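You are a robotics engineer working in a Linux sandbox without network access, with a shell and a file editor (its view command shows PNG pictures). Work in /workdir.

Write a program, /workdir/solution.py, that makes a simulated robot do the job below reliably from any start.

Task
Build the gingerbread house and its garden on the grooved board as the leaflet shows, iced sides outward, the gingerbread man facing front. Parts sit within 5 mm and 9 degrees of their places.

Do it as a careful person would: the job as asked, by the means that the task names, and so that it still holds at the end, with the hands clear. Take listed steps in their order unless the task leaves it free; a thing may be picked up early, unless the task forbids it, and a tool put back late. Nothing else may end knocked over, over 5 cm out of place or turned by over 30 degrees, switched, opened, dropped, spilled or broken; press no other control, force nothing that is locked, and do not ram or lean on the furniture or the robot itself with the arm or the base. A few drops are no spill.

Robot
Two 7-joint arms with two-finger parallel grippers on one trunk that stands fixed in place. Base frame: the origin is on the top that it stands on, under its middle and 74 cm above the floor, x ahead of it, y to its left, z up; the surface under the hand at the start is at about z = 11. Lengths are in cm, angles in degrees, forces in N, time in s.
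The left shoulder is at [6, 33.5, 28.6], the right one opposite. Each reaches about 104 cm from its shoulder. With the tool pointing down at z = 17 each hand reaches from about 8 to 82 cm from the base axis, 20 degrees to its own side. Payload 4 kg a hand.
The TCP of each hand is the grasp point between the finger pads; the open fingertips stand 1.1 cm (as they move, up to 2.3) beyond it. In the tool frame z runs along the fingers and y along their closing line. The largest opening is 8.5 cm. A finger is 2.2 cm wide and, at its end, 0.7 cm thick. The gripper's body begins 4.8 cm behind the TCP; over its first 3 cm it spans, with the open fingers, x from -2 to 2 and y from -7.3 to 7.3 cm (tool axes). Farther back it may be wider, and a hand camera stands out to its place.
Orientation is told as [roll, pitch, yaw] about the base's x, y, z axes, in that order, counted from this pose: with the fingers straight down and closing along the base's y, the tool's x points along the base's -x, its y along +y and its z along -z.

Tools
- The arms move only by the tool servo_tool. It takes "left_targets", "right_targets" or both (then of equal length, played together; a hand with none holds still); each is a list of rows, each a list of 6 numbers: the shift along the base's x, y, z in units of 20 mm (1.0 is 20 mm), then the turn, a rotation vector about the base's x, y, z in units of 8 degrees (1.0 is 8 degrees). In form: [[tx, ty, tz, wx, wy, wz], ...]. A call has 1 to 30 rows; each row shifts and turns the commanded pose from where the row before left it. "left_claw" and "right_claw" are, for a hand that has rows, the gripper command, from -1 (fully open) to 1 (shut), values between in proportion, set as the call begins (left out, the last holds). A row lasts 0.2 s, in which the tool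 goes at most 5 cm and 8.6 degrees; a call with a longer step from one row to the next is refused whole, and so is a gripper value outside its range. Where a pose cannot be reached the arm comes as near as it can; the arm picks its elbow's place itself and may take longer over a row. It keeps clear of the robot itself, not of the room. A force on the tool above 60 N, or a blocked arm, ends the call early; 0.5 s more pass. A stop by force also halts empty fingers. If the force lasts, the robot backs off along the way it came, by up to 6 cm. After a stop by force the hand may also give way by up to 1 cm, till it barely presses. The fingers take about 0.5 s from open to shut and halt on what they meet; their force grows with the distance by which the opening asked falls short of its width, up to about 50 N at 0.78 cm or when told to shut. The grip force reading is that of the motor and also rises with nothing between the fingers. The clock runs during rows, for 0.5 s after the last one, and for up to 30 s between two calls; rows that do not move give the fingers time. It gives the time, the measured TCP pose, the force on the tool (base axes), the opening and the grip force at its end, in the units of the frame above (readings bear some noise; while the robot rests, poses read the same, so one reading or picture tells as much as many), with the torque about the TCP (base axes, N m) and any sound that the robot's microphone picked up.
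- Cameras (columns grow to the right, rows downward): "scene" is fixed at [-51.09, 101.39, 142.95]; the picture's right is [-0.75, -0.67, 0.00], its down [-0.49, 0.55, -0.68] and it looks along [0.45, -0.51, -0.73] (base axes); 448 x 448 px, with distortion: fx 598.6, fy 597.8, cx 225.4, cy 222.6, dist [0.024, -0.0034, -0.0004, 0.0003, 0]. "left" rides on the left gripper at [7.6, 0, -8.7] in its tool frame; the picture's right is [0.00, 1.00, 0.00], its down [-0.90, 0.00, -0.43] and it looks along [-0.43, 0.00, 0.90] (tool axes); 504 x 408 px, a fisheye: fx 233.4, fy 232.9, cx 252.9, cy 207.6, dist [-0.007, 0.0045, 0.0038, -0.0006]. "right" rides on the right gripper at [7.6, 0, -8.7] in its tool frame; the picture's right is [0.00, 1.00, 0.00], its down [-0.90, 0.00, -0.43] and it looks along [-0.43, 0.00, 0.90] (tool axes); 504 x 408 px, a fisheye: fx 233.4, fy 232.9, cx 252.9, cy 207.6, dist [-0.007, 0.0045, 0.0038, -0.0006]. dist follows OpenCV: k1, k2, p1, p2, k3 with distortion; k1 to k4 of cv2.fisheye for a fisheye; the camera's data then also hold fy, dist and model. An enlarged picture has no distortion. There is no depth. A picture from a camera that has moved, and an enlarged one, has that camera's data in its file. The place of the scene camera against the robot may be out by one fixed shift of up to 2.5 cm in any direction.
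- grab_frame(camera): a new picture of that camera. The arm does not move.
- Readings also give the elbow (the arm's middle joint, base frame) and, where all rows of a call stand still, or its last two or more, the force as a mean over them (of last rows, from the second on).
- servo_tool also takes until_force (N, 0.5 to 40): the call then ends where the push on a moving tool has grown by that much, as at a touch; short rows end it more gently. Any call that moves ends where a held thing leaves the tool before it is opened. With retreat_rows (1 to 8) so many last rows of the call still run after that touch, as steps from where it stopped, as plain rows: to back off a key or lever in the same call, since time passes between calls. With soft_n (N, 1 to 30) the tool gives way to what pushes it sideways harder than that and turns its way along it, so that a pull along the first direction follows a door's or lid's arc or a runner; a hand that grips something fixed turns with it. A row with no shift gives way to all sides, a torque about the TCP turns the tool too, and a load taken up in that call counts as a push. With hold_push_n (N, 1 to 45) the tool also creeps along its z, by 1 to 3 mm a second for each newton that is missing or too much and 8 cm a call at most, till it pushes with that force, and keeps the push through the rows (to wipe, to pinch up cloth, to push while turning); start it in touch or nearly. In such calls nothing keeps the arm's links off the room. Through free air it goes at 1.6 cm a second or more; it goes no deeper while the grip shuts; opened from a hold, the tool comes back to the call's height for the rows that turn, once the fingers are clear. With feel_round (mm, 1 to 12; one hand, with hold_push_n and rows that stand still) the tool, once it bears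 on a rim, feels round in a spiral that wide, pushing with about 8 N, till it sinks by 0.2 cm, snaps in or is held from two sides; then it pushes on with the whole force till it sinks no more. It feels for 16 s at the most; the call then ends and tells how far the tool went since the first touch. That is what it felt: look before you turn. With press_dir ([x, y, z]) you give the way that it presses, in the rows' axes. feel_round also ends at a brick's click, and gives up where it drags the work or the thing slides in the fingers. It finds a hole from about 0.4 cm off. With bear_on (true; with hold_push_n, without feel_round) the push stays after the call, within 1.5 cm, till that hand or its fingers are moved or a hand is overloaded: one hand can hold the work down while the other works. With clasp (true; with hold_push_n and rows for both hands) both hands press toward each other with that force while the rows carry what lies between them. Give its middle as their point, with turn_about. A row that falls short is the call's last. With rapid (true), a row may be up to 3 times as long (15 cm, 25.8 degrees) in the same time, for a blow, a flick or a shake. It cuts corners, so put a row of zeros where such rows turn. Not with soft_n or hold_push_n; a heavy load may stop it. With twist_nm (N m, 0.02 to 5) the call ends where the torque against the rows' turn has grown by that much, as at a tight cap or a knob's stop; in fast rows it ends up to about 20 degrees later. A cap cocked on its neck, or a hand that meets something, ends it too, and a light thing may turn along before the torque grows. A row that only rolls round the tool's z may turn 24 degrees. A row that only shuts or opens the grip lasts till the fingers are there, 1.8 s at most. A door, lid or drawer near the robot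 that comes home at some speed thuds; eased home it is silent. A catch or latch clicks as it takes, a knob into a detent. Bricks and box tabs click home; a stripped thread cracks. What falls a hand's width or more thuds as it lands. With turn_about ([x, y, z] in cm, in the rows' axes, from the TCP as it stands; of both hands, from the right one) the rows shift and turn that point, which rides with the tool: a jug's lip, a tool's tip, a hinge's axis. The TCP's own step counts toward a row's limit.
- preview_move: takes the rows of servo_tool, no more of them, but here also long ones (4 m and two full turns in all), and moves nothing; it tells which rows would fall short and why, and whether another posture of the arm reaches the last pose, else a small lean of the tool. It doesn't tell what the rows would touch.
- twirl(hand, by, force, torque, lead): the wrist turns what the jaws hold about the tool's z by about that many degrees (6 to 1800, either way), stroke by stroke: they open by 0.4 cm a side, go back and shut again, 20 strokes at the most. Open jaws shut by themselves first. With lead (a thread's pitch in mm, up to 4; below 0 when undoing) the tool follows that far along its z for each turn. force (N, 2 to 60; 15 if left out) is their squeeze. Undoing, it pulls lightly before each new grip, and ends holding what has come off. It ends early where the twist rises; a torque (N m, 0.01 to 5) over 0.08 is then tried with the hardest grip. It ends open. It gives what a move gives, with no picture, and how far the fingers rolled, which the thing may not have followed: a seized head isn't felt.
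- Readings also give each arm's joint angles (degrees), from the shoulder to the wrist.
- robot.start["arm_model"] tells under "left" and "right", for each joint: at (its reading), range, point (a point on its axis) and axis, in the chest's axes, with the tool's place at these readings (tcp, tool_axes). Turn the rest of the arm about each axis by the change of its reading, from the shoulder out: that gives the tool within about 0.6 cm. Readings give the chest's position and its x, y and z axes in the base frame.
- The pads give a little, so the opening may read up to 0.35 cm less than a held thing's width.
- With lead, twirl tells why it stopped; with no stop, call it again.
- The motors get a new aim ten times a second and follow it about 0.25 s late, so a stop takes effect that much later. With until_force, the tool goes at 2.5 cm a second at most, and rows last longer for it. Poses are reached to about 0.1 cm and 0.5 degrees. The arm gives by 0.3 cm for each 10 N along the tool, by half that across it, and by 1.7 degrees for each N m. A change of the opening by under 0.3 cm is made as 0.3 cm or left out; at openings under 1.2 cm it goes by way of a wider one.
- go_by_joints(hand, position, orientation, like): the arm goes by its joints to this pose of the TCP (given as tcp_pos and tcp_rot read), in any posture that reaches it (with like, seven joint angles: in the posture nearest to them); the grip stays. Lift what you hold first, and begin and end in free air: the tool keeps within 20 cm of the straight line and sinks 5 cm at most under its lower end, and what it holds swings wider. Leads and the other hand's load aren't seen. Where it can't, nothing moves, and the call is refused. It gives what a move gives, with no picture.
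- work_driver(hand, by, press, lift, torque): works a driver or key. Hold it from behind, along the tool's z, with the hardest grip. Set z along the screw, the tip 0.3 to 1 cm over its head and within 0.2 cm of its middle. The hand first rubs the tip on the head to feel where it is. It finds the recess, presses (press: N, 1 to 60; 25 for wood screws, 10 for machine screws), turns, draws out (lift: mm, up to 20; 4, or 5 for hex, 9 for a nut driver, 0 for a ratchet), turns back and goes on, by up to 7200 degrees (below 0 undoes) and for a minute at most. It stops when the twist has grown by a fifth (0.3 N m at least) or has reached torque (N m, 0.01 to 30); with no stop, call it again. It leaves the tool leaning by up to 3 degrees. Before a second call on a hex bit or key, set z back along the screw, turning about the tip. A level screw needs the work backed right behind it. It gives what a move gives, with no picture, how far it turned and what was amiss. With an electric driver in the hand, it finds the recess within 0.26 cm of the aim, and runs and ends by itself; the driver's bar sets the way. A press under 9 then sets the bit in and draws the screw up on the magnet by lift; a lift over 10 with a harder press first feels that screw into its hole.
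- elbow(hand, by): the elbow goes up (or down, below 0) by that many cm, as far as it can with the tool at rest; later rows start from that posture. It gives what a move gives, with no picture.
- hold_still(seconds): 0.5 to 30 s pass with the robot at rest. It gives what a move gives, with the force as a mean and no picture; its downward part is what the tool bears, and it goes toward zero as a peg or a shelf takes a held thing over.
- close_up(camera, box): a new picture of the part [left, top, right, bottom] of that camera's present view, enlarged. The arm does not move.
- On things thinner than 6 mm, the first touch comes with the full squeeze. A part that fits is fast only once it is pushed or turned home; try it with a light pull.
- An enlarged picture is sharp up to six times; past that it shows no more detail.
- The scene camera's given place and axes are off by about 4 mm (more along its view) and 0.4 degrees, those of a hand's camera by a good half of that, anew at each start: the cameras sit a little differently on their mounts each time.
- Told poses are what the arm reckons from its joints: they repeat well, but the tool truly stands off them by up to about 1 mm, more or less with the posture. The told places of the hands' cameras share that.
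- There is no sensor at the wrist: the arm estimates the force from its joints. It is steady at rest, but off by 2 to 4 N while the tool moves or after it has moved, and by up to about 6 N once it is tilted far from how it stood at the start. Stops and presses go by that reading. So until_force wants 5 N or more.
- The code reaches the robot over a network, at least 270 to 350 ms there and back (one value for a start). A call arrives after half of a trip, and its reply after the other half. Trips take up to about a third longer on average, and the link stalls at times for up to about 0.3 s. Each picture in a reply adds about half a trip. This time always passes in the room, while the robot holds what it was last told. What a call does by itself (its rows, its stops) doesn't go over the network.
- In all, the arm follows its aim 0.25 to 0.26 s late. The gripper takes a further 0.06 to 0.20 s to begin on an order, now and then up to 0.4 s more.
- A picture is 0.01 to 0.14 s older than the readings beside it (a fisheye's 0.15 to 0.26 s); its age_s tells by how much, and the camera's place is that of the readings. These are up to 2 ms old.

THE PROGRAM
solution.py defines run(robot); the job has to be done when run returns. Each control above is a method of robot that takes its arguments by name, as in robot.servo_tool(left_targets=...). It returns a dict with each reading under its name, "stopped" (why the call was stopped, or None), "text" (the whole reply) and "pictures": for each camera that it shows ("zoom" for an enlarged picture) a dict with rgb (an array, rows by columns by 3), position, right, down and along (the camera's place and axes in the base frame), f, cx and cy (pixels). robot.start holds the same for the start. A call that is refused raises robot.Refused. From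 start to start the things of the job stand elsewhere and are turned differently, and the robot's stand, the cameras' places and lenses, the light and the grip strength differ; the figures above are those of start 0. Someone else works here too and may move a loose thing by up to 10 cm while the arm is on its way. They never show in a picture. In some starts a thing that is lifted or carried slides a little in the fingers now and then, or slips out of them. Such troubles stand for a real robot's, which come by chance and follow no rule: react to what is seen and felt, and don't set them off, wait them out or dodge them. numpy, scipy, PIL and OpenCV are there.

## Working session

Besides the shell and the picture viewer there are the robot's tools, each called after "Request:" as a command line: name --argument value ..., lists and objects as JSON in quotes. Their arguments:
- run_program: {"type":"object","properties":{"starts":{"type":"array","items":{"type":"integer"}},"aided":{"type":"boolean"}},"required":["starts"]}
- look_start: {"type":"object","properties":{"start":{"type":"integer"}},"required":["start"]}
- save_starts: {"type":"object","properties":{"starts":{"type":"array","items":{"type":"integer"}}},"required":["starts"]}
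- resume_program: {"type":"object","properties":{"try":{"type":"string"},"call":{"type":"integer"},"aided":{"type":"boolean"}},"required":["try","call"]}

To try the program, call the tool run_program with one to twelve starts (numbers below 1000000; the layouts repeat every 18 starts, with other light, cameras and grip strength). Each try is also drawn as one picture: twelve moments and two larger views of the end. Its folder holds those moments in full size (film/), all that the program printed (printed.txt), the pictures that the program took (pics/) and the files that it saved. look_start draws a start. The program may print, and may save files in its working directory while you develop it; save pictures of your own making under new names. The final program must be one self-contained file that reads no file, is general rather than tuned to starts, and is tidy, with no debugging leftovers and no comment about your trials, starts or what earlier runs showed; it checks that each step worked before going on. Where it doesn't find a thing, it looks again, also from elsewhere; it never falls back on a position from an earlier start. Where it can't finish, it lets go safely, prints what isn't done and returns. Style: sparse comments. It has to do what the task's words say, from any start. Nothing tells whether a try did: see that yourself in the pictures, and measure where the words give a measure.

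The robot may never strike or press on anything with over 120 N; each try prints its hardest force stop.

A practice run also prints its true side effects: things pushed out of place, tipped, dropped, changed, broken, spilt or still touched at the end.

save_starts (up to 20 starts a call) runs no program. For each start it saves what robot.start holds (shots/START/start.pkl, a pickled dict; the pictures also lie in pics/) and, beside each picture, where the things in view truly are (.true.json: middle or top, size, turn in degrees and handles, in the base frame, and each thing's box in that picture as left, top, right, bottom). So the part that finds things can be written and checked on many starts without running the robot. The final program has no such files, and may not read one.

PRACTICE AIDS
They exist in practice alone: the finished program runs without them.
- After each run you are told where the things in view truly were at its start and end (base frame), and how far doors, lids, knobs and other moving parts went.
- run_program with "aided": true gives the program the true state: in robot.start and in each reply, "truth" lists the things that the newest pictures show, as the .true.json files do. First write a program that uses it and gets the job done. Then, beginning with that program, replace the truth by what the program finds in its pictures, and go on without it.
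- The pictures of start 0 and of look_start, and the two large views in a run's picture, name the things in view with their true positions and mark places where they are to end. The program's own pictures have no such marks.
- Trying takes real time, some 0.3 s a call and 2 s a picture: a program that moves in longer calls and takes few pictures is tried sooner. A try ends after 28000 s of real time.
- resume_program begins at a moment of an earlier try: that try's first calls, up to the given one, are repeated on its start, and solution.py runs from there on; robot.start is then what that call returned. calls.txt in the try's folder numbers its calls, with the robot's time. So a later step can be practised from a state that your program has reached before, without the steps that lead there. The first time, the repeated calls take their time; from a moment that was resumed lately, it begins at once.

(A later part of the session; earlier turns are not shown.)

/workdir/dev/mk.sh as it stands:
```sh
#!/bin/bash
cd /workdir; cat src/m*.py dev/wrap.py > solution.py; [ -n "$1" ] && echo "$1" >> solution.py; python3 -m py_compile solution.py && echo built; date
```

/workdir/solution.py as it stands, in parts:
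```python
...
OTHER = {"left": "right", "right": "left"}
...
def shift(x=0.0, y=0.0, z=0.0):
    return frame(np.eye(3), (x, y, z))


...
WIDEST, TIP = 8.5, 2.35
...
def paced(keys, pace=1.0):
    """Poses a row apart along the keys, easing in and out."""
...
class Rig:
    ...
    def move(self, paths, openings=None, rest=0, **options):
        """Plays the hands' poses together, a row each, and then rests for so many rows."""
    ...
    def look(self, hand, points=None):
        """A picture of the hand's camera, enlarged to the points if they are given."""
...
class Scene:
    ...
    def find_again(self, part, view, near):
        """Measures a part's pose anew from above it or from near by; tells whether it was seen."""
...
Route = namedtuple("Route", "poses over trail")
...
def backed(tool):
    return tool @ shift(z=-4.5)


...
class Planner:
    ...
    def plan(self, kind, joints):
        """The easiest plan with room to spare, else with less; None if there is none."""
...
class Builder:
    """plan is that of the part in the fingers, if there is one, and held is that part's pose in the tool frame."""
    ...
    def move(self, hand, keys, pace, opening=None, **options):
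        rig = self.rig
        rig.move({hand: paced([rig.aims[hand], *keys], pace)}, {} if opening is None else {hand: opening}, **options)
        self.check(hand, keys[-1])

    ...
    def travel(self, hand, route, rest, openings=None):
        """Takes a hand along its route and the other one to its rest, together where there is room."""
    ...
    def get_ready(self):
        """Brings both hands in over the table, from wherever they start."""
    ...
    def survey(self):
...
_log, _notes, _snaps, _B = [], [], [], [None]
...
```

Request:
run_program --starts '[1,2,9,16,12,3]'

```text
start 1: the program ran to its end; ended at 103 s after 54 calls; force stops 0; side effects: gb roof0 broken; gb roof1 broken; picture: runs/015_start1/film.png
truly, at the start (base frame, cm): grooved board middle [33.5, 22.0, 0.9], turned -92.0 degrees; doorway gable middle [43.5, 48.5, 6.7], turned -90.0 degrees; plain gable middle [43.5, -6.5, 6.7], turned -90.0 degrees; biscuit door middle [38.5, 41.7, 3.1], turned -90.0 degrees; gingerbread man middle [38.5, -0.3, 3.9], turned -90.0 degrees; window wall middle [38.5, 51.7, 4.1], turned -90.0 degrees; lower tree half middle [33.5, 43.9, 4.3], turned -90.0 degrees; upper tree half middle [33.5, 53.1, 4.4], turned -90.0 degrees; biscuit fence middle [28.5, 52.5, 2.5], turned -90.0 degrees; candy post middle [38.5, 60.3, 3.2], turned 134.0 degrees; window wall middle [38.5, -9.7, 4.1], turned -90.0 degrees; lower tree half middle [33.5, -1.9, 4.3], turned -90.0 degrees; upper tree half middle [33.5, -11.1, 4.4], turned -90.0 degrees; biscuit fence middle [28.5, -10.5, 2.5], turned -90.0 degrees; candy post middle [54.4, -4.5, 3.2], turned 85.0 degrees; roof panel middle [14.7, 65.8, 1.3], turned -90.0 degrees
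truly, at the end (base frame, cm): grooved board middle [33.5, 22.0, 0.9], turned -92.0 degrees; doorway gable middle [43.5, 48.5, 6.7], turned -90.0 degrees; plain gable middle [43.5, -6.5, 6.7], turned -90.0 degrees; biscuit door middle [38.5, 41.7, 3.1], turned -90.0 degrees; gingerbread man middle [38.5, -0.3, 3.9], turned -90.0 degrees; window wall middle [38.5, 51.7, 4.1], turned -90.0 degrees; lower tree half middle [33.5, 43.9, 4.3], turned -90.0 degrees; upper tree half middle [33.5, 53.1, 4.4], turned -90.0 degrees; biscuit fence middle [28.5, 52.5, 2.5], turned -90.0 degrees; candy post middle [38.5, 60.3, 3.2], turned 134.0 degrees; window wall middle [38.5, -9.7, 4.1], turned -90.0 degrees; lower tree half middle [33.5, -1.9, 4.3], turned -90.0 degrees; biscuit fence middle [28.5, -10.5, 2.5], turned -90.0 degrees; roof panel middle [15.5, 65.6, 1.3], turned -90.0 degrees; roof panel middle [14.8, -21.8, 1.3], turned -86.0 degrees; biscuit chimney middle [12.8, -2.1, 2.2], turned 114.0 degrees
placed 0

start 2: the program ran to its end; ended at 83 s after 41 calls; force stops 0; side effects: gb roof0 broken; gb roof1 broken; picture: runs/015_start2/film.png
truly, at the start (base frame, cm): grooved board middle [30.0, 8.5, 0.9], turned -88.0 degrees; doorway gable middle [38.5, 38.5, 6.7], turned -90.0 degrees; plain gable middle [38.5, -16.5, 6.7], turned -90.0 degrees; biscuit door middle [33.5, 31.7, 3.1], turned -90.0 degrees; gingerbread man middle [33.5, -10.3, 3.9], turned -90.0 degrees; window wall middle [33.5, 41.7, 4.1], turned -90.0 degrees; lower tree half middle [28.5, 33.9, 4.3], turned -90.0 degrees; upper tree half middle [28.5, 43.1, 4.4], turned -90.0 degrees; biscuit fence middle [23.5, 42.5, 2.5], turned -90.0 degrees; candy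 post middle [15.9, 28.7, 3.2], turned -32.0 degrees; window wall middle [33.5, -19.7, 4.1], turned -90.0 degrees; lower tree half middle [28.5, -11.9, 4.3], turned -90.0 degrees; upper tree half middle [28.5, -21.1, 4.4], turned -90.0 degrees; biscuit fence middle [23.5, -20.5, 2.5], turned -90.0 degrees; candy post middle [51.8, -10.9, 3.2], turned -47.0 degrees; roof panel middle [17.9, 59.1, 1.3], turned 146.0 degrees
truly, at the end (base frame, cm): grooved board middle [30.0, 8.5, 0.9], turned -88.0 degrees; doorway gable middle [38.5, 38.5, 6.7], turned -90.0 degrees; plain gable middle [38.5, -16.5, 6.7], turned -90.0 degrees; biscuit door middle [33.5, 31.7, 3.1], turned -90.0 degrees; gingerbread man middle [33.5, -10.3, 3.9], turned -90.0 degrees; window wall middle [33.5, 41.7, 4.1], turned -90.0 degrees; lower tree half middle [28.5, 33.9, 4.3], turned -90.0 degrees; upper tree half middle [28.5, 43.1, 4.4], turned -90.0 degrees; biscuit fence middle [23.5, 42.5, 2.5], turned -90.0 degrees; candy post middle [15.9, 28.7, 3.2], turned -32.0 degrees; window wall middle [33.5, -19.7, 4.1], turned -90.0 degrees; lower tree half middle [28.5, -11.9, 4.3], turned -90.0 degrees; upper tree half middle [28.5, -21.1, 4.4], turned -90.0 degrees; biscuit fence middle [23.5, -20.5, 2.5], turned -90.0 degrees; candy post middle [51.8, -10.9, 3.2], turned -47.0 degrees; roof panel middle [18.4, 59.6, 1.3], turned 146.0 degrees
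placed 0

start 9: the program ran to its end; ended at 100 s after 53 calls; force stops 0; side effects: gb roof0 broken; gb roof1 broken; picture: runs/015_start9/film.png
truly, at the start (base frame, cm): grooved board middle [37.5, 11.2, 0.9], turned -94.0 degrees; doorway gable middle [43.5, 38.5, 6.7], turned -90.0 degrees; plain gable middle [43.5, -16.5, 6.7], turned -90.0 degrees; biscuit door middle [38.5, 31.7, 3.1], turned -90.0 degrees; gingerbread man middle [38.5, -10.3, 3.9], turned -90.0 degrees; window wall middle [38.5, 41.7, 4.1], turned -90.0 degrees; lower tree half middle [33.5, 33.9, 4.3], turned -90.0 degrees; upper tree half middle [33.5, 43.1, 4.4], turned -90.0 degrees; biscuit fence middle [28.5, 42.5, 2.5], turned -90.0 degrees; candy post middle [53.0, 41.1, 3.2], turned 45.0 degrees; window wall middle [38.5, -19.7, 4.1], turned -90.0 degrees; lower tree half middle [33.5, -11.9, 4.3], turned -90.0 degrees; upper tree half middle [33.5, -21.1, 4.4], turned -90.0 degrees; biscuit fence middle [28.5, -20.5, 2.5], turned -90.0 degrees; candy post middle [47.3, -7.2, 3.2], turned 42.0 degrees; roof panel middle [14.4, 48.8, 1.3], turned 145.0 degrees
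truly, at the end (base frame, cm): grooved board middle [37.5, 11.2, 0.9], turned -94.0 degrees; doorway gable middle [43.5, 38.5, 6.7], turned -90.0 degrees; plain gable middle [43.5, -16.5, 6.7], turned -90.0 degrees; biscuit door middle [38.5, 31.7, 3.1], turned -90.0 degrees; gingerbread man middle [38.5, -10.3, 3.9], turned -90.0 degrees; window wall middle [38.5, 41.7, 4.1], turned -90.0 degrees; lower tree half middle [33.5, 33.9, 4.3], turned -90.0 degrees; upper tree half middle [33.5, 43.1, 4.4], turned -90.0 degrees; biscuit fence middle [28.5, 42.5, 2.5], turned -90.0 degrees; candy post middle [53.0, 41.1, 3.2], turned 45.0 degrees; window wall middle [38.5, -19.7, 4.1], turned -90.0 degrees; lower tree half middle [33.5, -11.9, 4.3], turned -90.0 degrees; upper tree half middle [33.5, -21.1, 4.4], turned -90.0 degrees; biscuit fence middle [28.5, -20.5, 2.5], turned -90.0 degrees; candy post middle [47.3, -7.2, 3.2], turned 42.0 degrees; roof panel middle [14.5, 48.8, 1.3], turned 145.0 degrees
placed 0

start 16: the program ran to its end; ended at 81 s after 41 calls; force stops 0; side effects: gb roof0 broken; gb roof1 broken; picture: runs/015_start16/film.png
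truly, at the start (base frame, cm): grooved board middle [37.9, -9.7, 0.9], turned -91.0 degrees; doorway gable middle [43.5, 18.5, 6.7], turned -90.0 degrees; plain gable middle [43.5, -36.5, 6.7], turned -90.0 degrees; biscuit door middle [38.5, 11.7, 3.1], turned -90.0 degrees; gingerbread man middle [38.5, -30.3, 3.9], turned -90.0 degrees; window wall middle [38.5, 21.7, 4.1], turned -90.0 degrees; lower tree half middle [33.5, 13.9, 4.3], turned -90.0 degrees; upper tree half middle [33.5, 23.1, 4.4], turned -90.0 degrees; biscuit fence middle [28.5, 22.5, 2.5], turned -90.0 degrees; candy post middle [55.6, 22.1, 3.2], turned 136.0 degrees; window wall middle [38.5, -39.7, 4.1], turned -90.0 degrees; lower tree half middle [33.5, -31.9, 4.3], turned -90.0 degrees; upper tree half middle [33.5, -41.1, 4.4], turned -90.0 degrees; biscuit fence middle [28.5, -40.5, 2.5], turned -90.0 degrees; candy post middle [21.7, -25.1, 3.2], turned 42.0 degrees; roof panel middle [21.9, 36.3, 1.3], turned -79.0 degrees
truly, at the end (base frame, cm): grooved board middle [37.9, -9.7, 0.9], turned -91.0 degrees; doorway gable middle [43.5, 18.5, 6.7], turned -90.0 degrees; plain gable middle [43.5, -36.5, 6.7], turned -90.0 degrees; biscuit door middle [38.5, 11.7, 3.1], turned -90.0 degrees; gingerbread man middle [38.5, -30.3, 3.9], turned -90.0 degrees; window wall middle [38.5, 21.7, 4.1], turned -90.0 degrees; lower tree half middle [33.5, 13.9, 4.3], turned -90.0 degrees; upper tree half middle [33.5, 23.1, 4.4], turned -90.0 degrees; biscuit fence middle [28.5, 22.5, 2.5], turned -90.0 degrees; candy post middle [55.6, 22.1, 3.2], turned 136.0 degrees; window wall middle [38.5, -39.7, 4.1], turned -90.0 degrees; lower tree half middle [33.5, -31.9, 4.3], turned -90.0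 degrees; upper tree half middle [33.5, -41.1, 4.4], turned -90.0 degrees; biscuit fence middle [28.5, -40.5, 2.5], turned -90.0 degrees; candy post middle [21.7, -25.1, 3.2], turned 42.0 degrees; roof panel middle [23.8, 36.6, 1.3], turned -79.0 degrees
placed 0

start 12: the program ran to its end; ended at 122 s after 67 calls; force stops 0; side effects: gb roof0 broken; gb roof1 broken; picture: runs/015_start12/film.png
truly, at the start (base frame, cm): grooved board middle [32.5, 2.3, 0.9], turned -85.0 degrees; doorway gable middle [43.5, 28.5, 6.7], turned -90.0 degrees; plain gable middle [43.5, -26.5, 6.7], turned -90.0 degrees; biscuit door middle [38.5, 21.7, 3.1], turned -90.0 degrees; gingerbread man middle [38.5, -20.3, 3.9], turned -90.0 degrees; window wall middle [38.5, 31.7, 4.1], turned -90.0 degrees; lower tree half middle [33.5, 23.9, 4.3], turned -90.0 degrees; upper tree half middle [33.5, 33.1, 4.4], turned -90.0 degrees; biscuit fence middle [28.5, 32.5, 2.5], turned -90.0 degrees; candy post middle [44.5, 42.3, 3.2], turned -58.0 degrees; window wall middle [38.5, -29.7, 4.1], turned -90.0 degrees; lower tree half middle [33.5, -21.9, 4.3], turned -90.0 degrees; upper tree half middle [33.5, -31.1, 4.4], turned -90.0 degrees; biscuit fence middle [28.5, -30.5, 2.5], turned -90.0 degrees; candy post middle [40.6, -40.4, 3.2], turned 158.0 degrees; roof panel middle [26.4, 51.4, 1.3], turned 23.0 degrees
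truly, at the end (base frame, cm): grooved board middle [32.5, 2.3, 0.9], turned -85.0 degrees; doorway gable middle [43.5, 28.5, 6.7], turned -90.0 degrees; plain gable middle [43.5, -26.5, 6.7], turned -90.0 degrees; biscuit door middle [38.5, 21.7, 3.1], turned -90.0 degrees; gingerbread man middle [38.5, -20.3, 3.9], turned -90.0 degrees; window wall middle [38.5, 31.7, 4.1], turned -90.0 degrees; lower tree half middle [33.5, 23.9, 4.3], turned -90.0 degrees; upper tree half middle [33.5, 33.1, 4.4], turned -90.0 degrees; biscuit fence middle [28.5, 32.5, 2.5], turned -90.0 degrees; candy post middle [44.5, 42.3, 3.2], turned -58.0 degrees; window wall middle [38.5, -29.7, 4.1], turned -90.0 degrees; lower tree half middle [33.5, -21.9, 4.3], turned -90.0 degrees; upper tree half middle [33.5, -31.1, 4.4], turned -90.0 degrees; biscuit fence middle [28.5, -30.5, 2.5], turned -90.0 degrees; candy post middle [40.6, -40.4, 3.2], turned 158.0 degrees; roof panel middle [26.4, 52.3, 1.3], turned 24.0 degrees
placed 0

start 3: the program ran to its end; ended at 86 s after 42 calls; force stops 0; side effects: gb roof0 broken; gb roof1 broken; picture: runs/015_start3/film.png
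truly, at the start (base frame, cm): grooved board middle [33.6, 9.1, 0.9], turned -88.0 degrees; doorway gable middle [43.5, 38.5, 6.7], turned -90.0 degrees; plain gable middle [43.5, -16.5, 6.7], turned -90.0 degrees; biscuit door middle [38.5, 31.7, 3.1], turned -90.0 degrees; gingerbread man middle [38.5, -10.3, 3.9], turned -90.0 degrees; window wall middle [38.5, 41.7, 4.1], turned -90.0 degrees; lower tree half middle [33.5, 33.9, 4.3], turned -90.0 degrees; upper tree half middle [33.5, 43.1, 4.4], turned -90.0 degrees; biscuit fence middle [28.5, 42.5, 2.5], turned -90.0 degrees; candy post middle [45.9, 28.2, 3.2], turned -32.0 degrees; window wall middle [38.5, -19.7, 4.1], turned -90.0 degrees; lower tree half middle [33.5, -11.9, 4.3], turned -90.0 degrees; upper tree half middle [33.5, -21.1, 4.4], turned -90.0 degrees; biscuit fence middle [28.5, -20.5, 2.5], turned -90.0 degrees; candy post middle [55.7, -16.7, 3.2], turned -8.0 degrees; roof panel middle [33.7, 59.6, 1.3], turned 75.0 degrees
truly, at the end (base frame, cm): grooved board middle [33.6, 9.1, 0.9], turned -88.0 degrees; doorway gable middle [43.5, 38.5, 6.7], turned -90.0 degrees; plain gable middle [43.5, -16.5, 6.7], turned -90.0 degrees; biscuit door middle [38.5, 31.7, 3.1], turned -90.0 degrees; gingerbread man middle [38.5, -10.3, 3.9], turned -90.0 degrees; window wall middle [38.5, 41.7, 4.1], turned -90.0 degrees; lower tree half middle [33.5, 33.9, 4.3], turned -90.0 degrees; upper tree half middle [33.5, 43.1, 4.4], turned -90.0 degrees; biscuit fence middle [28.5, 42.5, 2.5], turned -90.0 degrees; candy post middle [45.9, 28.2, 3.2], turned -32.0 degrees; window wall middle [38.5, -19.7, 4.1], turned -90.0 degrees; lower tree half middle [33.5, -11.9, 4.3], turned -90.0 degrees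; upper tree half middle [33.5, -21.1, 4.4], turned -90.0 degrees; biscuit fence middle [28.5, -20.5, 2.5], turned -90.0 degrees; candy post middle [55.7, -16.7, 3.2], turned -8.0 degrees; roof panel middle [33.8, 59.6, 1.3], turned 75.0 degrees
placed 0
```

```bash
cd /workdir; for s in 1 2 9 16 12 3; do echo "-- $s"; grep -E "^l[0-9]" runs/015_start$s/notes.txt; done
```

```text
-- 1
l12 [2.9 z3.42 1.94:2.07/6.8/t1.4 2.07/6.6] [3.42 z3.40 1.92:1.96/0.0/t1.4 1.96/0.0]
l27 [3.42 z3.31 1.92:2.07/7.3/t1.7 2.07/7.3] [3.52 z3.38 1.92:2.05/6.5/t1.7 2.05/5.9] [3.42 z3.42 2.5:2.48/0.0/t1.5 1.94:2.05/5.9/t1.4 2.05/6.1] [3.52 z3.35 1.96:2.00/0.1/t2.3L 2.00/0.2]
-- 2
l12 [3.42 z3.33 1.92:2.09/6.1/t1.6 2.09/6.1] [2.9 z3.35 1.94:2.09/6.3/t1.4 2.09/6.4] [3.52 z3.32 1.92:1.97/0.1/t1.6 1.97/0.0]
l12 [3.52 z3.33 1.96:1.80/39.7/t1.4 2.00/0.0L]
-- 9
l27 [3.52 z3.44 1.96:1.95/1.0/t2.1L 1.95/0.7]
l27 [2.9 z3.42 1.94:2.08/6.0/t1.4 2.08/5.8] [3.52 z3.38 1.96:2.04/3.0/t1.8L 1.99/3.4] [3.52 z3.36 1.92:1.99/3.2/t1.6 1.99/4.0] [3.42 z3.38 1.92:1.99/3.4/t1.4 1.99/3.6] [3.42 z3.41 1.88:1.91/0.1/t1.4 1.91/0.0]
-- 16
l12 [3.42 z3.33 1.92:2.09/6.8/t1.7 2.09/6.7] [3.52 z3.40 1.92:1.93/0.1/t1.5 1.93/0.1]
l27 [3.42 z3.41 1.92:2.03/6.2/t1.4 2.03/6.5] [3.52 z3.36 1.96:2.00/0.0/t1.5 2.00/0.0]
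-- 12
l12 [3.42 z3.34 1.88:2.06/6.6/t1.6 2.06/7.2] [3.42 z3.39 2.5:2.52/0.0/t1.4 1.94:1.93/0.0/t1.4 1.93/0.1]
l27 [3.42 z3.35 2.5:2.48/0.2/t1.6 1.94:2.03/5.9/t1.4 2.03/6.6] [3.42 z3.36 1.92:2.03/6.5/t1.4 2.03/6.2] [3.52 z3.39 1.96:2.06/2.7/t2.0L 1.99/2.0L] [3.52 z3.45 1.92:1.99/2.7/t1.6 1.96/2.9] [3.42 z3.37 1.88:1.99/4.0/t1.4 1.96/3.5] [2.9 z3.36 1.94:1.99/0.2/t1.4 1.99/0.0]
-- 3
l0 [3.42 z3.31 2.5:2.47/0.1/t1.4 1.94:2.08/7.3/t1.4 2.08/7.5] [3.52 z3.35 1.96:2.00/0.2/t1.5 2.00/0.0]
l27 [2.9 z3.47 1.94:2.03/6.9/t1.6 2.03/7.0] [3.52 z3.38 1.96:1.95/0.1/t1.5 1.95/0.1]
```

```bash
cd /workdir; cat > dev/e1.py <<'E'

def _exp(robot):
    b = Builder(robot); b.get_ready(); b.survey(); rig, scene = b.rig, b.scene
    rng = np.random.default_rng(int(robot.start['left_tcp_pos'][0] * 100))
    for kind, asks, n in [('roof', [1.89, 1.92, 2.0, 1.98], 8)] * 2 + [('chimney', [2.70, 2.68, 2.66], 8), ('post', [1.55, 1.53, 1.51], 8)]:
        chosen = b.planner.plan(kind, rig.joints)
        if chosen is None: continue
        plan, (there, _, rest) = chosen; hand, part, grasp = plan[:3]
        if kind == 'chimney' and grasp.width > 3: asks = [a + 1.2 for a in asks]
        b.travel(hand, Route(there.poses[:there.over], there.over, there.trail[:there.over + 1]), rest, {hand: 0.0, OTHER[hand]: WIDEST})
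        scene.find_again(part, rig.look(hand), near=False)
        tool = part.pose @ grasp.pose; out = [f"l{np.degrees(np.arccos(-tool[2,2])):.0f} {kind}"]; wide = grasp.wide
        order = (asks[:2] * 2 + asks[2:3] * 3 + asks[3:] * 2) if kind == 'roof' else np.repeat(asks, 3)
        for ask in order:
            rig.move({hand: paced([rig.aims[hand], backed(tool)], .8)})
            rig.move({}, {hand: 0.0}, rest=1)
            rig.move({}, {hand: wide}, rest=1)
            rig.move({hand: paced([rig.aims[hand], tool @ shift(y=rng.uniform(-.1, .1))], .5)})
            t = _log[-1][2]['time_s']; rig.move({}, {hand: ask}, rest=2)
            s = f"{ask:.2f}:{rig.opening[hand]:.2f}/{rig.squeeze[hand]:.1f}" + (f"/t{_log[-1][2]['time_s']-t:.1f}" if _log[-1][2]['time_s']-t > 1.85 else '') + ('L' if rig.stopped else '')
            out.append(s); bad = rig.stopped or rig.squeeze[hand] > 20
            rig.move({}, {hand: wide}, rest=1)
            if bad: break
        rig.move({hand: paced([rig.aims[hand], backed(tool), shift(z=8) @ backed(tool)], .8)})
        _notes.append(' '.join(out)); part.kind = 'x'
_run = _exp
E
dev/mk.sh; cat dev/e1.py >> solution.py
```

```text
built
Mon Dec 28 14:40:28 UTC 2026
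```

Request:
run_program --starts '[1,2,9,16,12,3,5]' --aided true

```text
start 1: the program ran to its end; ended at 366 s after 239 calls; force stops 0; side effects: none; picture: runs/016_start1/film.png
truly, at the start (base frame, cm): grooved board middle [33.5, 22.0, 0.9], turned -92.0 degrees; doorway gable middle [43.5, 48.5, 6.7], turned -90.0 degrees; plain gable middle [43.5, -6.5, 6.7], turned -90.0 degrees; biscuit door middle [38.5, 41.7, 3.1], turned -90.0 degrees; gingerbread man middle [38.5, -0.3, 3.9], turned -90.0 degrees; window wall middle [38.5, 51.7, 4.1], turned -90.0 degrees; lower tree half middle [33.5, 43.9, 4.3], turned -90.0 degrees; upper tree half middle [33.5, 53.1, 4.4], turned -90.0 degrees; biscuit fence middle [28.5, 52.5, 2.5], turned -90.0 degrees; candy post middle [38.5, 60.3, 3.2], turned 134.0 degrees; window wall middle [38.5, -9.7, 4.1], turned -90.0 degrees; lower tree half middle [33.5, -1.9, 4.3], turned -90.0 degrees; upper tree half middle [33.5, -11.1, 4.4], turned -90.0 degrees; biscuit fence middle [28.5, -10.5, 2.5], turned -90.0 degrees; candy post middle [54.4, -4.5, 3.2], turned 85.0 degrees; roof panel middle [14.7, 65.8, 1.3], turned -90.0 degrees
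truly, at the end (base frame, cm): grooved board middle [33.5, 22.0, 0.9], turned -92.0 degrees; doorway gable middle [43.5, 48.5, 6.7], turned -90.0 degrees; plain gable middle [43.5, -6.5, 6.7], turned -90.0 degrees; biscuit door middle [38.5, 41.7, 3.1], turned -90.0 degrees; gingerbread man middle [38.5, -0.3, 3.9], turned -90.0 degrees; window wall middle [38.5, 51.7, 4.1], turned -90.0 degrees; lower tree half middle [33.5, 43.9, 4.3], turned -90.0 degrees; upper tree half middle [33.5, 53.1, 4.4], turned -90.0 degrees; biscuit fence middle [28.5, 52.5, 2.5], turned -90.0 degrees; candy post middle [38.5, 60.3, 3.2], turned 134.0 degrees; window wall middle [38.5, -9.7, 4.1], turned -90.0 degrees; lower tree half middle [33.5, -1.9, 4.3], turned -90.0 degrees; upper tree half middle [33.5, -11.1, 4.4], turned -90.0 degrees; biscuit fence middle [28.5, -10.5, 2.5], turned -90.0 degrees; candy post middle [54.3, -4.6, 3.2], turned 85.0 degrees; roof panel middle [14.6, 65.7, 1.3], turned -90.0 degrees
placed 0

start 2: the program ran to its end; ended at 368 s after 239 calls; force stops 0; side effects: none; picture: runs/016_start2/film.png
truly, at the start (base frame, cm): grooved board middle [30.0, 8.5, 0.9], turned -88.0 degrees; doorway gable middle [38.5, 38.5, 6.7], turned -90.0 degrees; plain gable middle [38.5, -16.5, 6.7], turned -90.0 degrees; biscuit door middle [33.5, 31.7, 3.1], turned -90.0 degrees; gingerbread man middle [33.5, -10.3, 3.9], turned -90.0 degrees; window wall middle [33.5, 41.7, 4.1], turned -90.0 degrees; lower tree half middle [28.5, 33.9, 4.3], turned -90.0 degrees; upper tree half middle [28.5, 43.1, 4.4], turned -90.0 degrees; biscuit fence middle [23.5, 42.5, 2.5], turned -90.0 degrees; candy post middle [15.9, 28.7, 3.2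], turned -32.0 degrees; window wall middle [33.5, -19.7, 4.1], turned -90.0 degrees; lower tree half middle [28.5, -11.9, 4.3], turned -90.0 degrees; upper tree half middle [28.5, -21.1, 4.4], turned -90.0 degrees; biscuit fence middle [23.5, -20.5, 2.5], turned -90.0 degrees; candy post middle [51.8, -10.9, 3.2], turned -47.0 degrees; roof panel middle [17.9, 59.1, 1.3], turned 146.0 degrees
truly, at the end (base frame, cm): grooved board middle [30.0, 8.5, 0.9], turned -88.0 degrees; doorway gable middle [38.5, 38.5, 6.7], turned -90.0 degrees; plain gable middle [38.5, -16.5, 6.7], turned -90.0 degrees; biscuit door middle [33.5, 31.7, 3.1], turned -90.0 degrees; gingerbread man middle [33.5, -10.3, 3.9], turned -90.0 degrees; window wall middle [33.5, 41.7, 4.1], turned -90.0 degrees; lower tree half middle [28.5, 33.9, 4.3], turned -90.0 degrees; upper tree half middle [28.5, 43.1, 4.4], turned -90.0 degrees; biscuit fence middle [23.5, 42.5, 2.5], turned -90.0 degrees; candy post middle [15.9, 28.7, 3.2], turned -32.0 degrees; window wall middle [33.5, -19.7, 4.1], turned -90.0 degrees; lower tree half middle [28.5, -11.9, 4.3], turned -90.0 degrees; upper tree half middle [28.5, -21.1, 4.4], turned -90.0 degrees; biscuit fence middle [23.5, -20.5, 2.5], turned -90.0 degrees; candy post middle [51.8, -10.9, 3.2], turned -47.0 degrees; roof panel middle [17.8, 59.1, 1.3], turned 146.0 degrees
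placed 0

start 9: the program ran to its end; ended at 344 s after 227 calls; force stops 0; side effects: gb roof0 broken; picture: runs/016_start9/film.png
truly, at the start (base frame, cm): grooved board middle [37.5, 11.2, 0.9], turned -94.0 degrees; doorway gable middle [43.5, 38.5, 6.7], turned -90.0 degrees; plain gable middle [43.5, -16.5, 6.7], turned -90.0 degrees; biscuit door middle [38.5, 31.7, 3.1], turned -90.0 degrees; gingerbread man middle [38.5, -10.3, 3.9], turned -90.0 degrees; window wall middle [38.5, 41.7, 4.1], turned -90.0 degrees; lower tree half middle [33.5, 33.9, 4.3], turned -90.0 degrees; upper tree half middle [33.5, 43.1, 4.4], turned -90.0 degrees; biscuit fence middle [28.5, 42.5, 2.5], turned -90.0 degrees; candy post middle [53.0, 41.1, 3.2], turned 45.0 degrees; window wall middle [38.5, -19.7, 4.1], turned -90.0 degrees; lower tree half middle [33.5, -11.9, 4.3], turned -90.0 degrees; upper tree half middle [33.5, -21.1, 4.4], turned -90.0 degrees; biscuit fence middle [28.5, -20.5, 2.5], turned -90.0 degrees; candy post middle [47.3, -7.2, 3.2], turned 42.0 degrees; roof panel middle [14.4, 48.8, 1.3], turned 145.0 degrees
truly, at the end (base frame, cm): grooved board middle [37.5, 11.2, 0.9], turned -94.0 degrees; doorway gable middle [43.5, 38.5, 6.7], turned -90.0 degrees; plain gable middle [43.5, -16.5, 6.7], turned -90.0 degrees; biscuit door middle [38.5, 31.7, 3.1], turned -90.0 degrees; gingerbread man middle [38.5, -10.3, 3.9], turned -90.0 degrees; window wall middle [38.5, 41.7, 4.1], turned -90.0 degrees; lower tree half middle [33.5, 33.9, 4.3], turned -90.0 degrees; upper tree half middle [33.5, 43.1, 4.4], turned -90.0 degrees; biscuit fence middle [28.5, 42.5, 2.5], turned -90.0 degrees; candy post middle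 [53.0, 41.1, 3.2], turned 45.0 degrees; window wall middle [38.5, -19.7, 4.1], turned -90.0 degrees; lower tree half middle [33.5, -11.9, 4.3], turned -90.0 degrees; upper tree half middle [33.5, -21.1, 4.4], turned -90.0 degrees; biscuit fence middle [28.5, -20.5, 2.5], turned -90.0 degrees; candy post middle [47.3, -7.2, 3.2], turned 41.0 degrees; roof panel middle [14.4, 48.7, 1.3], turned 144.0 degrees
placed 0

start 16: the program ran to its end; ended at 372 s after 239 calls; force stops 0; side effects: gb roof0 broken; gb roof1 broken; picture: runs/016_start16/film.png
truly, at the start (base frame, cm): grooved board middle [37.9, -9.7, 0.9], turned -91.0 degrees; doorway gable middle [43.5, 18.5, 6.7], turned -90.0 degrees; plain gable middle [43.5, -36.5, 6.7], turned -90.0 degrees; biscuit door middle [38.5, 11.7, 3.1], turned -90.0 degrees; gingerbread man middle [38.5, -30.3, 3.9], turned -90.0 degrees; window wall middle [38.5, 21.7, 4.1], turned -90.0 degrees; lower tree half middle [33.5, 13.9, 4.3], turned -90.0 degrees; upper tree half middle [33.5, 23.1, 4.4], turned -90.0 degrees; biscuit fence middle [28.5, 22.5, 2.5], turned -90.0 degrees; candy post middle [55.6, 22.1, 3.2], turned 136.0 degrees; window wall middle [38.5, -39.7, 4.1], turned -90.0 degrees; lower tree half middle [33.5, -31.9, 4.3], turned -90.0 degrees; upper tree half middle [33.5, -41.1, 4.4], turned -90.0 degrees; biscuit fence middle [28.5, -40.5, 2.5], turned -90.0 degrees; candy post middle [21.7, -25.1, 3.2], turned 42.0 degrees; roof panel middle [21.9, 36.3, 1.3], turned -79.0 degrees
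truly, at the end (base frame, cm): grooved board middle [37.9, -9.7, 0.9], turned -91.0 degrees; doorway gable middle [43.5, 18.5, 6.7], turned -90.0 degrees; plain gable middle [43.5, -36.5, 6.7], turned -90.0 degrees; biscuit door middle [38.5, 11.7, 3.1], turned -90.0 degrees; gingerbread man middle [38.5, -30.3, 3.9], turned -90.0 degrees; window wall middle [38.5, 21.7, 4.1], turned -90.0 degrees; lower tree half middle [33.5, 13.9, 4.3], turned -90.0 degrees; upper tree half middle [33.5, 23.1, 4.4], turned -90.0 degrees; biscuit fence middle [28.5, 22.5, 2.5], turned -90.0 degrees; candy post middle [55.7, 20.1, 0.7], turned 177.0 degrees; window wall middle [38.5, -39.7, 4.1], turned -90.0 degrees; lower tree half middle [33.5, -31.9, 4.3], turned -90.0 degrees; upper tree half middle [33.5, -41.1, 4.4], turned -90.0 degrees; biscuit fence middle [28.5, -40.5, 2.5], turned -90.0 degrees; candy post middle [21.7, -25.1, 3.2], turned 42.0 degrees; roof panel middle [21.9, 36.2, 1.3], turned -79.0 degrees
placed 0

start 12: the program ran to its end; ended at 364 s after 239 calls; force stops 0; side effects: none; picture: runs/016_start12/film.png
truly, at the start (base frame, cm): grooved board middle [32.5, 2.3, 0.9], turned -85.0 degrees; doorway gable middle [43.5, 28.5, 6.7], turned -90.0 degrees; plain gable middle [43.5, -26.5, 6.7], turned -90.0 degrees; biscuit door middle [38.5, 21.7, 3.1], turned -90.0 degrees; gingerbread man middle [38.5, -20.3, 3.9], turned -90.0 degrees; window wall middle [38.5, 31.7, 4.1], turned -90.0 degrees; lower tree half middle [33.5, 23.9, 4.3], turned -90.0 degrees; upper tree half middle [33.5, 33.1, 4.4], turned -90.0 degrees; biscuit fence middle [28.5, 32.5, 2.5], turned -90.0 degrees; candy post middle [44.5, 42.3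, 3.2], turned -58.0 degrees; window wall middle [38.5, -29.7, 4.1], turned -90.0 degrees; lower tree half middle [33.5, -21.9, 4.3], turned -90.0 degrees; upper tree half middle [33.5, -31.1, 4.4], turned -90.0 degrees; biscuit fence middle [28.5, -30.5, 2.5], turned -90.0 degrees; candy post middle [40.6, -40.4, 3.2], turned 158.0 degrees; roof panel middle [26.4, 51.4, 1.3], turned 23.0 degrees
truly, at the end (base frame, cm): grooved board middle [32.5, 2.3, 0.9], turned -85.0 degrees; doorway gable middle [43.5, 28.5, 6.7], turned -90.0 degrees; plain gable middle [43.5, -26.5, 6.7], turned -90.0 degrees; biscuit door middle [38.5, 21.7, 3.1], turned -90.0 degrees; gingerbread man middle [38.5, -20.3, 3.9], turned -90.0 degrees; window wall middle [38.5, 31.7, 4.1], turned -90.0 degrees; lower tree half middle [33.5, 23.9, 4.3], turned -90.0 degrees; upper tree half middle [33.5, 33.1, 4.4], turned -90.0 degrees; biscuit fence middle [28.5, 32.5, 2.5], turned -90.0 degrees; candy post middle [44.5, 42.3, 3.2], turned -58.0 degrees; window wall middle [38.5, -29.7, 4.1], turned -90.0 degrees; lower tree half middle [33.5, -21.9, 4.3], turned -90.0 degrees; upper tree half middle [33.5, -31.1, 4.4], turned -90.0 degrees; biscuit fence middle [28.5, -30.5, 2.5], turned -90.0 degrees; candy post middle [40.5, -40.5, 3.2], turned 158.0 degrees; roof panel middle [26.3, 51.4, 1.3], turned 23.0 degrees
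placed 0

start 3: the program ran to its end; ended at 367 s after 239 calls; force stops 0; side effects: none; picture: runs/016_start3/film.png
truly, at the start (base frame, cm): grooved board middle [33.6, 9.1, 0.9], turned -88.0 degrees; doorway gable middle [43.5, 38.5, 6.7], turned -90.0 degrees; plain gable middle [43.5, -16.5, 6.7], turned -90.0 degrees; biscuit door middle [38.5, 31.7, 3.1], turned -90.0 degrees; gingerbread man middle [38.5, -10.3, 3.9], turned -90.0 degrees; window wall middle [38.5, 41.7, 4.1], turned -90.0 degrees; lower tree half middle [33.5, 33.9, 4.3], turned -90.0 degrees; upper tree half middle [33.5, 43.1, 4.4], turned -90.0 degrees; biscuit fence middle [28.5, 42.5, 2.5], turned -90.0 degrees; candy post middle [45.9, 28.2, 3.2], turned -32.0 degrees; window wall middle [38.5, -19.7, 4.1], turned -90.0 degrees; lower tree half middle [33.5, -11.9, 4.3], turned -90.0 degrees; upper tree half middle [33.5, -21.1, 4.4], turned -90.0 degrees; biscuit fence middle [28.5, -20.5, 2.5], turned -90.0 degrees; candy post middle [55.7, -16.7, 3.2], turned -8.0 degrees; roof panel middle [33.7, 59.6, 1.3], turned 75.0 degrees
truly, at the end (base frame, cm): grooved board middle [33.6, 9.1, 0.9], turned -88.0 degrees; doorway gable middle [43.5, 38.5, 6.7], turned -90.0 degrees; plain gable middle [43.5, -16.5, 6.7], turned -90.0 degrees; biscuit door middle [38.5, 31.7, 3.1], turned -90.0 degrees; gingerbread man middle [38.5, -10.3, 3.9], turned -90.0 degrees; window wall middle [38.5, 41.7, 4.1], turned -90.0 degrees; lower tree half middle [33.5, 33.9, 4.3], turned -90.0 degrees; upper tree half middle [33.5, 43.1, 4.4], turned -90.0 degrees; biscuit fence middle [28.5, 42.5, 2.5], turned -90.0 degrees; candy post middle [45.9, 28.2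, 3.2], turned -32.0 degrees; window wall middle [38.5, -19.7, 4.1], turned -90.0 degrees; lower tree half middle [33.5, -11.9, 4.3], turned -90.0 degrees; upper tree half middle [33.5, -21.1, 4.4], turned -90.0 degrees; biscuit fence middle [28.5, -20.5, 2.5], turned -90.0 degrees; candy post middle [53.8, -16.8, 0.7], turned -63.0 degrees; roof panel middle [33.8, 59.6, 1.3], turned 75.0 degrees
placed 0

start 5: the program ran to its end; ended at 350 s after 227 calls; force stops 0; side effects: gb roof0 broken; picture: runs/016_start5/film.png
truly, at the start (base frame, cm): grooved board middle [32.6, 12.4, 0.9], turned -84.0 degrees; doorway gable middle [43.5, 38.5, 6.7], turned -90.0 degrees; plain gable middle [43.5, -16.5, 6.7], turned -90.0 degrees; biscuit door middle [38.5, 31.7, 3.1], turned -90.0 degrees; gingerbread man middle [38.5, -10.3, 3.9], turned -90.0 degrees; window wall middle [38.5, 41.7, 4.1], turned -90.0 degrees; lower tree half middle [33.5, 33.9, 4.3], turned -90.0 degrees; upper tree half middle [33.5, 43.1, 4.4], turned -90.0 degrees; biscuit fence middle [28.5, 42.5, 2.5], turned -90.0 degrees; candy post middle [42.4, 48.9, 3.2], turned -118.0 degrees; window wall middle [38.5, -19.7, 4.1], turned -90.0 degrees; lower tree half middle [33.5, -11.9, 4.3], turned -90.0 degrees; upper tree half middle [33.5, -21.1, 4.4], turned -90.0 degrees; biscuit fence middle [28.5, -20.5, 2.5], turned -90.0 degrees; candy post middle [14.5, -14.1, 3.2], turned -88.0 degrees; roof panel middle [39.2, 61.2, 1.3], turned 44.0 degrees
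truly, at the end (base frame, cm): grooved board middle [32.6, 12.4, 0.9], turned -84.0 degrees; doorway gable middle [43.5, 38.5, 6.7], turned -90.0 degrees; plain gable middle [43.5, -16.5, 6.7], turned -90.0 degrees; biscuit door middle [38.5, 31.7, 3.1], turned -90.0 degrees; gingerbread man middle [38.5, -10.3, 3.9], turned -90.0 degrees; window wall middle [38.5, 41.7, 4.1], turned -90.0 degrees; lower tree half middle [33.5, 33.9, 4.3], turned -90.0 degrees; upper tree half middle [33.5, 43.1, 4.4], turned -90.0 degrees; biscuit fence middle [28.5, 42.5, 2.5], turned -90.0 degrees; candy post middle [42.3, 49.0, 3.2], turned -118.0 degrees; window wall middle [38.5, -19.7, 4.1], turned -90.0 degrees; lower tree half middle [33.5, -11.9, 4.3], turned -90.0 degrees; upper tree half middle [33.5, -21.1, 4.4], turned -90.0 degrees; biscuit fence middle [28.5, -20.5, 2.5], turned -90.0 degrees; candy post middle [14.5, -14.1, 3.2], turned -88.0 degrees; roof panel middle [39.2, 61.3, 1.3], turned 44.0 degrees
placed 0
```

```bash
cd /workdir; for s in 1 2 9 16 12 3 5; do echo "-- $s"; grep -E "^l[0-9]" runs/016_start$s/notes.txt; done
```

```text
-- 1
l12 roof 1.89:2.07/7.0 1.92:2.07/6.8 1.89:2.07/6.9 1.92:2.07/7.2 2.00:2.12/3.6 2.00:2.12/3.8 2.00:2.12/3.7 1.98:2.12/4.4 1.98:2.12/3.7
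l27 roof 1.89:2.05/6.8 1.92:2.05/6.4 1.89:2.05/7.0 1.92:2.05/6.4 2.00:2.07/3.2 2.00:2.07/3.9 2.00:2.07/3.3 1.98:2.07/3.8 1.98:2.07/3.2
l15 chimney 3.90:4.00/3.3 3.90:3.96/3.1 3.90:3.96/3.2 3.88:3.96/4.5 3.88:3.96/4.8 3.88:3.96/3.5 3.86:3.96/2.4 3.86:3.96/4.5 3.86:3.96/2.4
l0 post 1.55:1.63/1.2 1.55:1.63/1.4 1.55:1.63/1.2 1.53:1.63/4.4 1.53:1.63/4.3 1.53:1.63/4.6 1.51:1.63/4.9 1.51:1.63/4.3 1.51:1.63/4.4
-- 2
l12 roof 1.89:2.09/6.2 1.92:2.09/6.1 1.89:2.09/6.2 1.92:2.09/6.4 2.00:2.09/3.9 2.00:2.09/3.4 2.00:2.09/3.7 1.98:2.09/3.0 1.98:2.09/3.6
l12 roof 1.89:2.09/6.2 1.92:2.09/6.1 1.89:2.09/6.7 1.92:2.09/6.0 2.00:2.09/3.3 2.00:2.09/3.5 2.00:2.09/3.6 1.98:2.09/3.3 1.98:2.09/3.5
l0 chimney 2.70:2.75/2.9 2.70:2.75/4.1 2.70:2.75/3.6 2.68:2.75/1.9 2.68:2.75/3.2 2.68:2.75/3.6 2.66:2.75/3.3 2.66:2.75/4.7 2.66:2.75/5.0
l0 post 1.55:1.65/0.7 1.55:1.65/1.8 1.55:1.65/1.8 1.53:1.65/5.1 1.53:1.65/4.9 1.53:1.65/5.3 1.51:1.65/5.6 1.51:1.65/4.9 1.51:1.65/4.8
-- 9
l27 roof 1.89:2.08/5.0 1.92:2.08/6.4 1.89:2.08/5.7 1.92:2.08/5.5 2.00:2.08/3.5 2.00:2.08/3.8 2.00:2.08/3.4 1.98:1.85/36.9
l27 roof 1.89:2.08/5.8 1.92:2.08/5.1 1.89:2.08/5.5 1.92:2.08/5.2 2.00:2.08/2.6 2.00:2.08/2.9 2.00:2.08/3.1 1.98:2.04/0.6/t1.9L
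l0 chimney 2.70:2.75/0.6 2.70:2.75/1.3 2.70:2.75/0.9 2.68:2.75/4.2 2.68:2.75/4.4 2.68:2.75/4.0 2.66:2.75/4.0 2.66:2.75/3.7 2.66:2.75/4.1
l0 post 1.55:1.64/1.7 1.55:1.64/1.7 1.55:1.64/1.5 1.53:1.64/5.1 1.53:1.64/4.5 1.53:1.64/4.3 1.51:1.68/5.1 1.51:1.64/4.1 1.51:1.64/4.6
-- 16
l12 roof 1.89:2.03/7.1/t2.0 1.92:2.09/6.9 1.89:1.87/0.9/t2.5 1.92:1.93/1.6 2.00:2.00/0.1 2.00:2.00/0.2 2.00:2.00/0.0 1.98:2.00/0.0 1.98:2.00/0.4
l27 roof 1.89:2.03/9.2/t2.4 1.92:2.03/5.8 1.89:2.68/0.1/t2.1 1.92:1.87/0.0 2.00:2.00/0.2 2.00:2.00/0.1 2.00:2.00/0.1 1.98:2.00/0.0 1.98:2.00/0.2/t1.9
l0 chimney 2.70:2.75/0.7 2.70:2.75/2.3 2.70:2.75/1.0 2.68:2.75/5.0 2.68:2.75/4.3 2.68:2.75/2.4 2.66:2.75/5.1 2.66:2.75/5.1 2.66:2.75/4.8
l0 post 1.55:1.64/1.5 1.55:1.64/1.5 1.55:1.64/1.0 1.53:1.64/5.3 1.53:1.64/5.5 1.53:1.48/0.1 1.51:1.48/0.1 1.51:1.48/0.1 1.51:1.48/0.0
-- 12
l12 roof 1.89:2.06/6.4 1.92:2.06/6.6 1.89:2.06/6.6 1.92:2.06/6.3 2.00:2.06/3.6 2.00:2.06/3.5 2.00:2.06/4.0 1.98:2.06/4.0 1.98:2.06/4.1
l27 roof 1.89:2.03/6.1 1.92:2.03/5.6 1.89:2.03/6.1 1.92:2.03/5.8 2.00:2.06/3.6 2.00:2.06/2.8 2.00:2.06/3.0 1.98:2.06/2.8 1.98:2.06/2.9
l0 chimney 2.70:2.76/0.3 2.70:2.76/3.9 2.70:2.76/0.9 2.68:2.76/2.8 2.68:2.76/4.4 2.68:2.76/4.3 2.66:2.76/4.0 2.66:2.76/4.9 2.66:2.76/4.4
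l0 post 1.55:1.65/1.2 1.55:1.65/1.3 1.55:1.65/1.2 1.53:1.65/4.3 1.53:1.65/4.4 1.53:1.65/5.2 1.51:1.65/4.3 1.51:1.65/4.9 1.51:1.65/4.6
-- 3
l0 roof 1.89:2.08/7.2 1.92:2.08/8.0 1.89:2.08/7.0 1.92:2.08/6.7 2.00:2.13/3.6/t1.9 2.00:2.13/4.2 2.00:2.13/4.0 1.98:2.13/4.0 1.98:2.13/4.9
l27 roof 1.89:2.03/6.9 1.92:2.03/6.8 1.89:2.08/7.6 1.92:2.03/7.3 2.00:2.08/3.5 2.00:2.08/3.8 2.00:2.08/3.6 1.98:2.08/3.6 1.98:2.08/3.7
l0 chimney 2.70:2.76/0.6 2.70:2.76/0.6 2.70:2.76/2.9 2.68:2.76/4.5 2.68:2.76/5.0 2.68:2.76/1.4 2.66:2.76/4.6 2.66:2.76/3.8 2.66:2.76/3.4
l0 post 1.55:1.64/1.4 1.55:1.64/2.0 1.55:1.64/1.6 1.53:1.64/5.3 1.53:1.64/5.4 1.53:1.48/0.1 1.51:1.48/0.0 1.51:1.48/0.0 1.51:1.48/0.0
-- 5
l12 roof 1.89:2.04/11.0 1.92:2.08/7.1 1.89:2.08/10.5 1.92:2.08/6.2 2.00:2.12/4.0 2.00:2.12/4.0 2.00:2.12/4.4 1.98:1.91/43.4
l27 roof 1.89:2.04/10.7 1.92:2.08/6.7 1.89:2.04/10.4 1.92:2.08/6.2 2.00:2.08/3.7 2.00:2.12/4.2 2.00:2.12/4.5 1.98:1.91/44.0
l0 chimney 2.70:2.75/0.7 2.70:2.75/0.5 2.70:2.75/0.9 2.68:2.75/3.9 2.68:2.75/4.6 2.68:2.75/2.1 2.66:2.75/5.1 2.66:2.75/4.4 2.66:2.75/4.7
l15 post 1.55:1.68/1.8 1.55:1.68/1.9 1.55:1.68/1.6 1.53:1.68/4.8 1.53:1.68/4.5 1.53:1.68/4.0 1.51:1.68/4.4 1.51:1.68/4.0 1.51:1.68/4.7
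```

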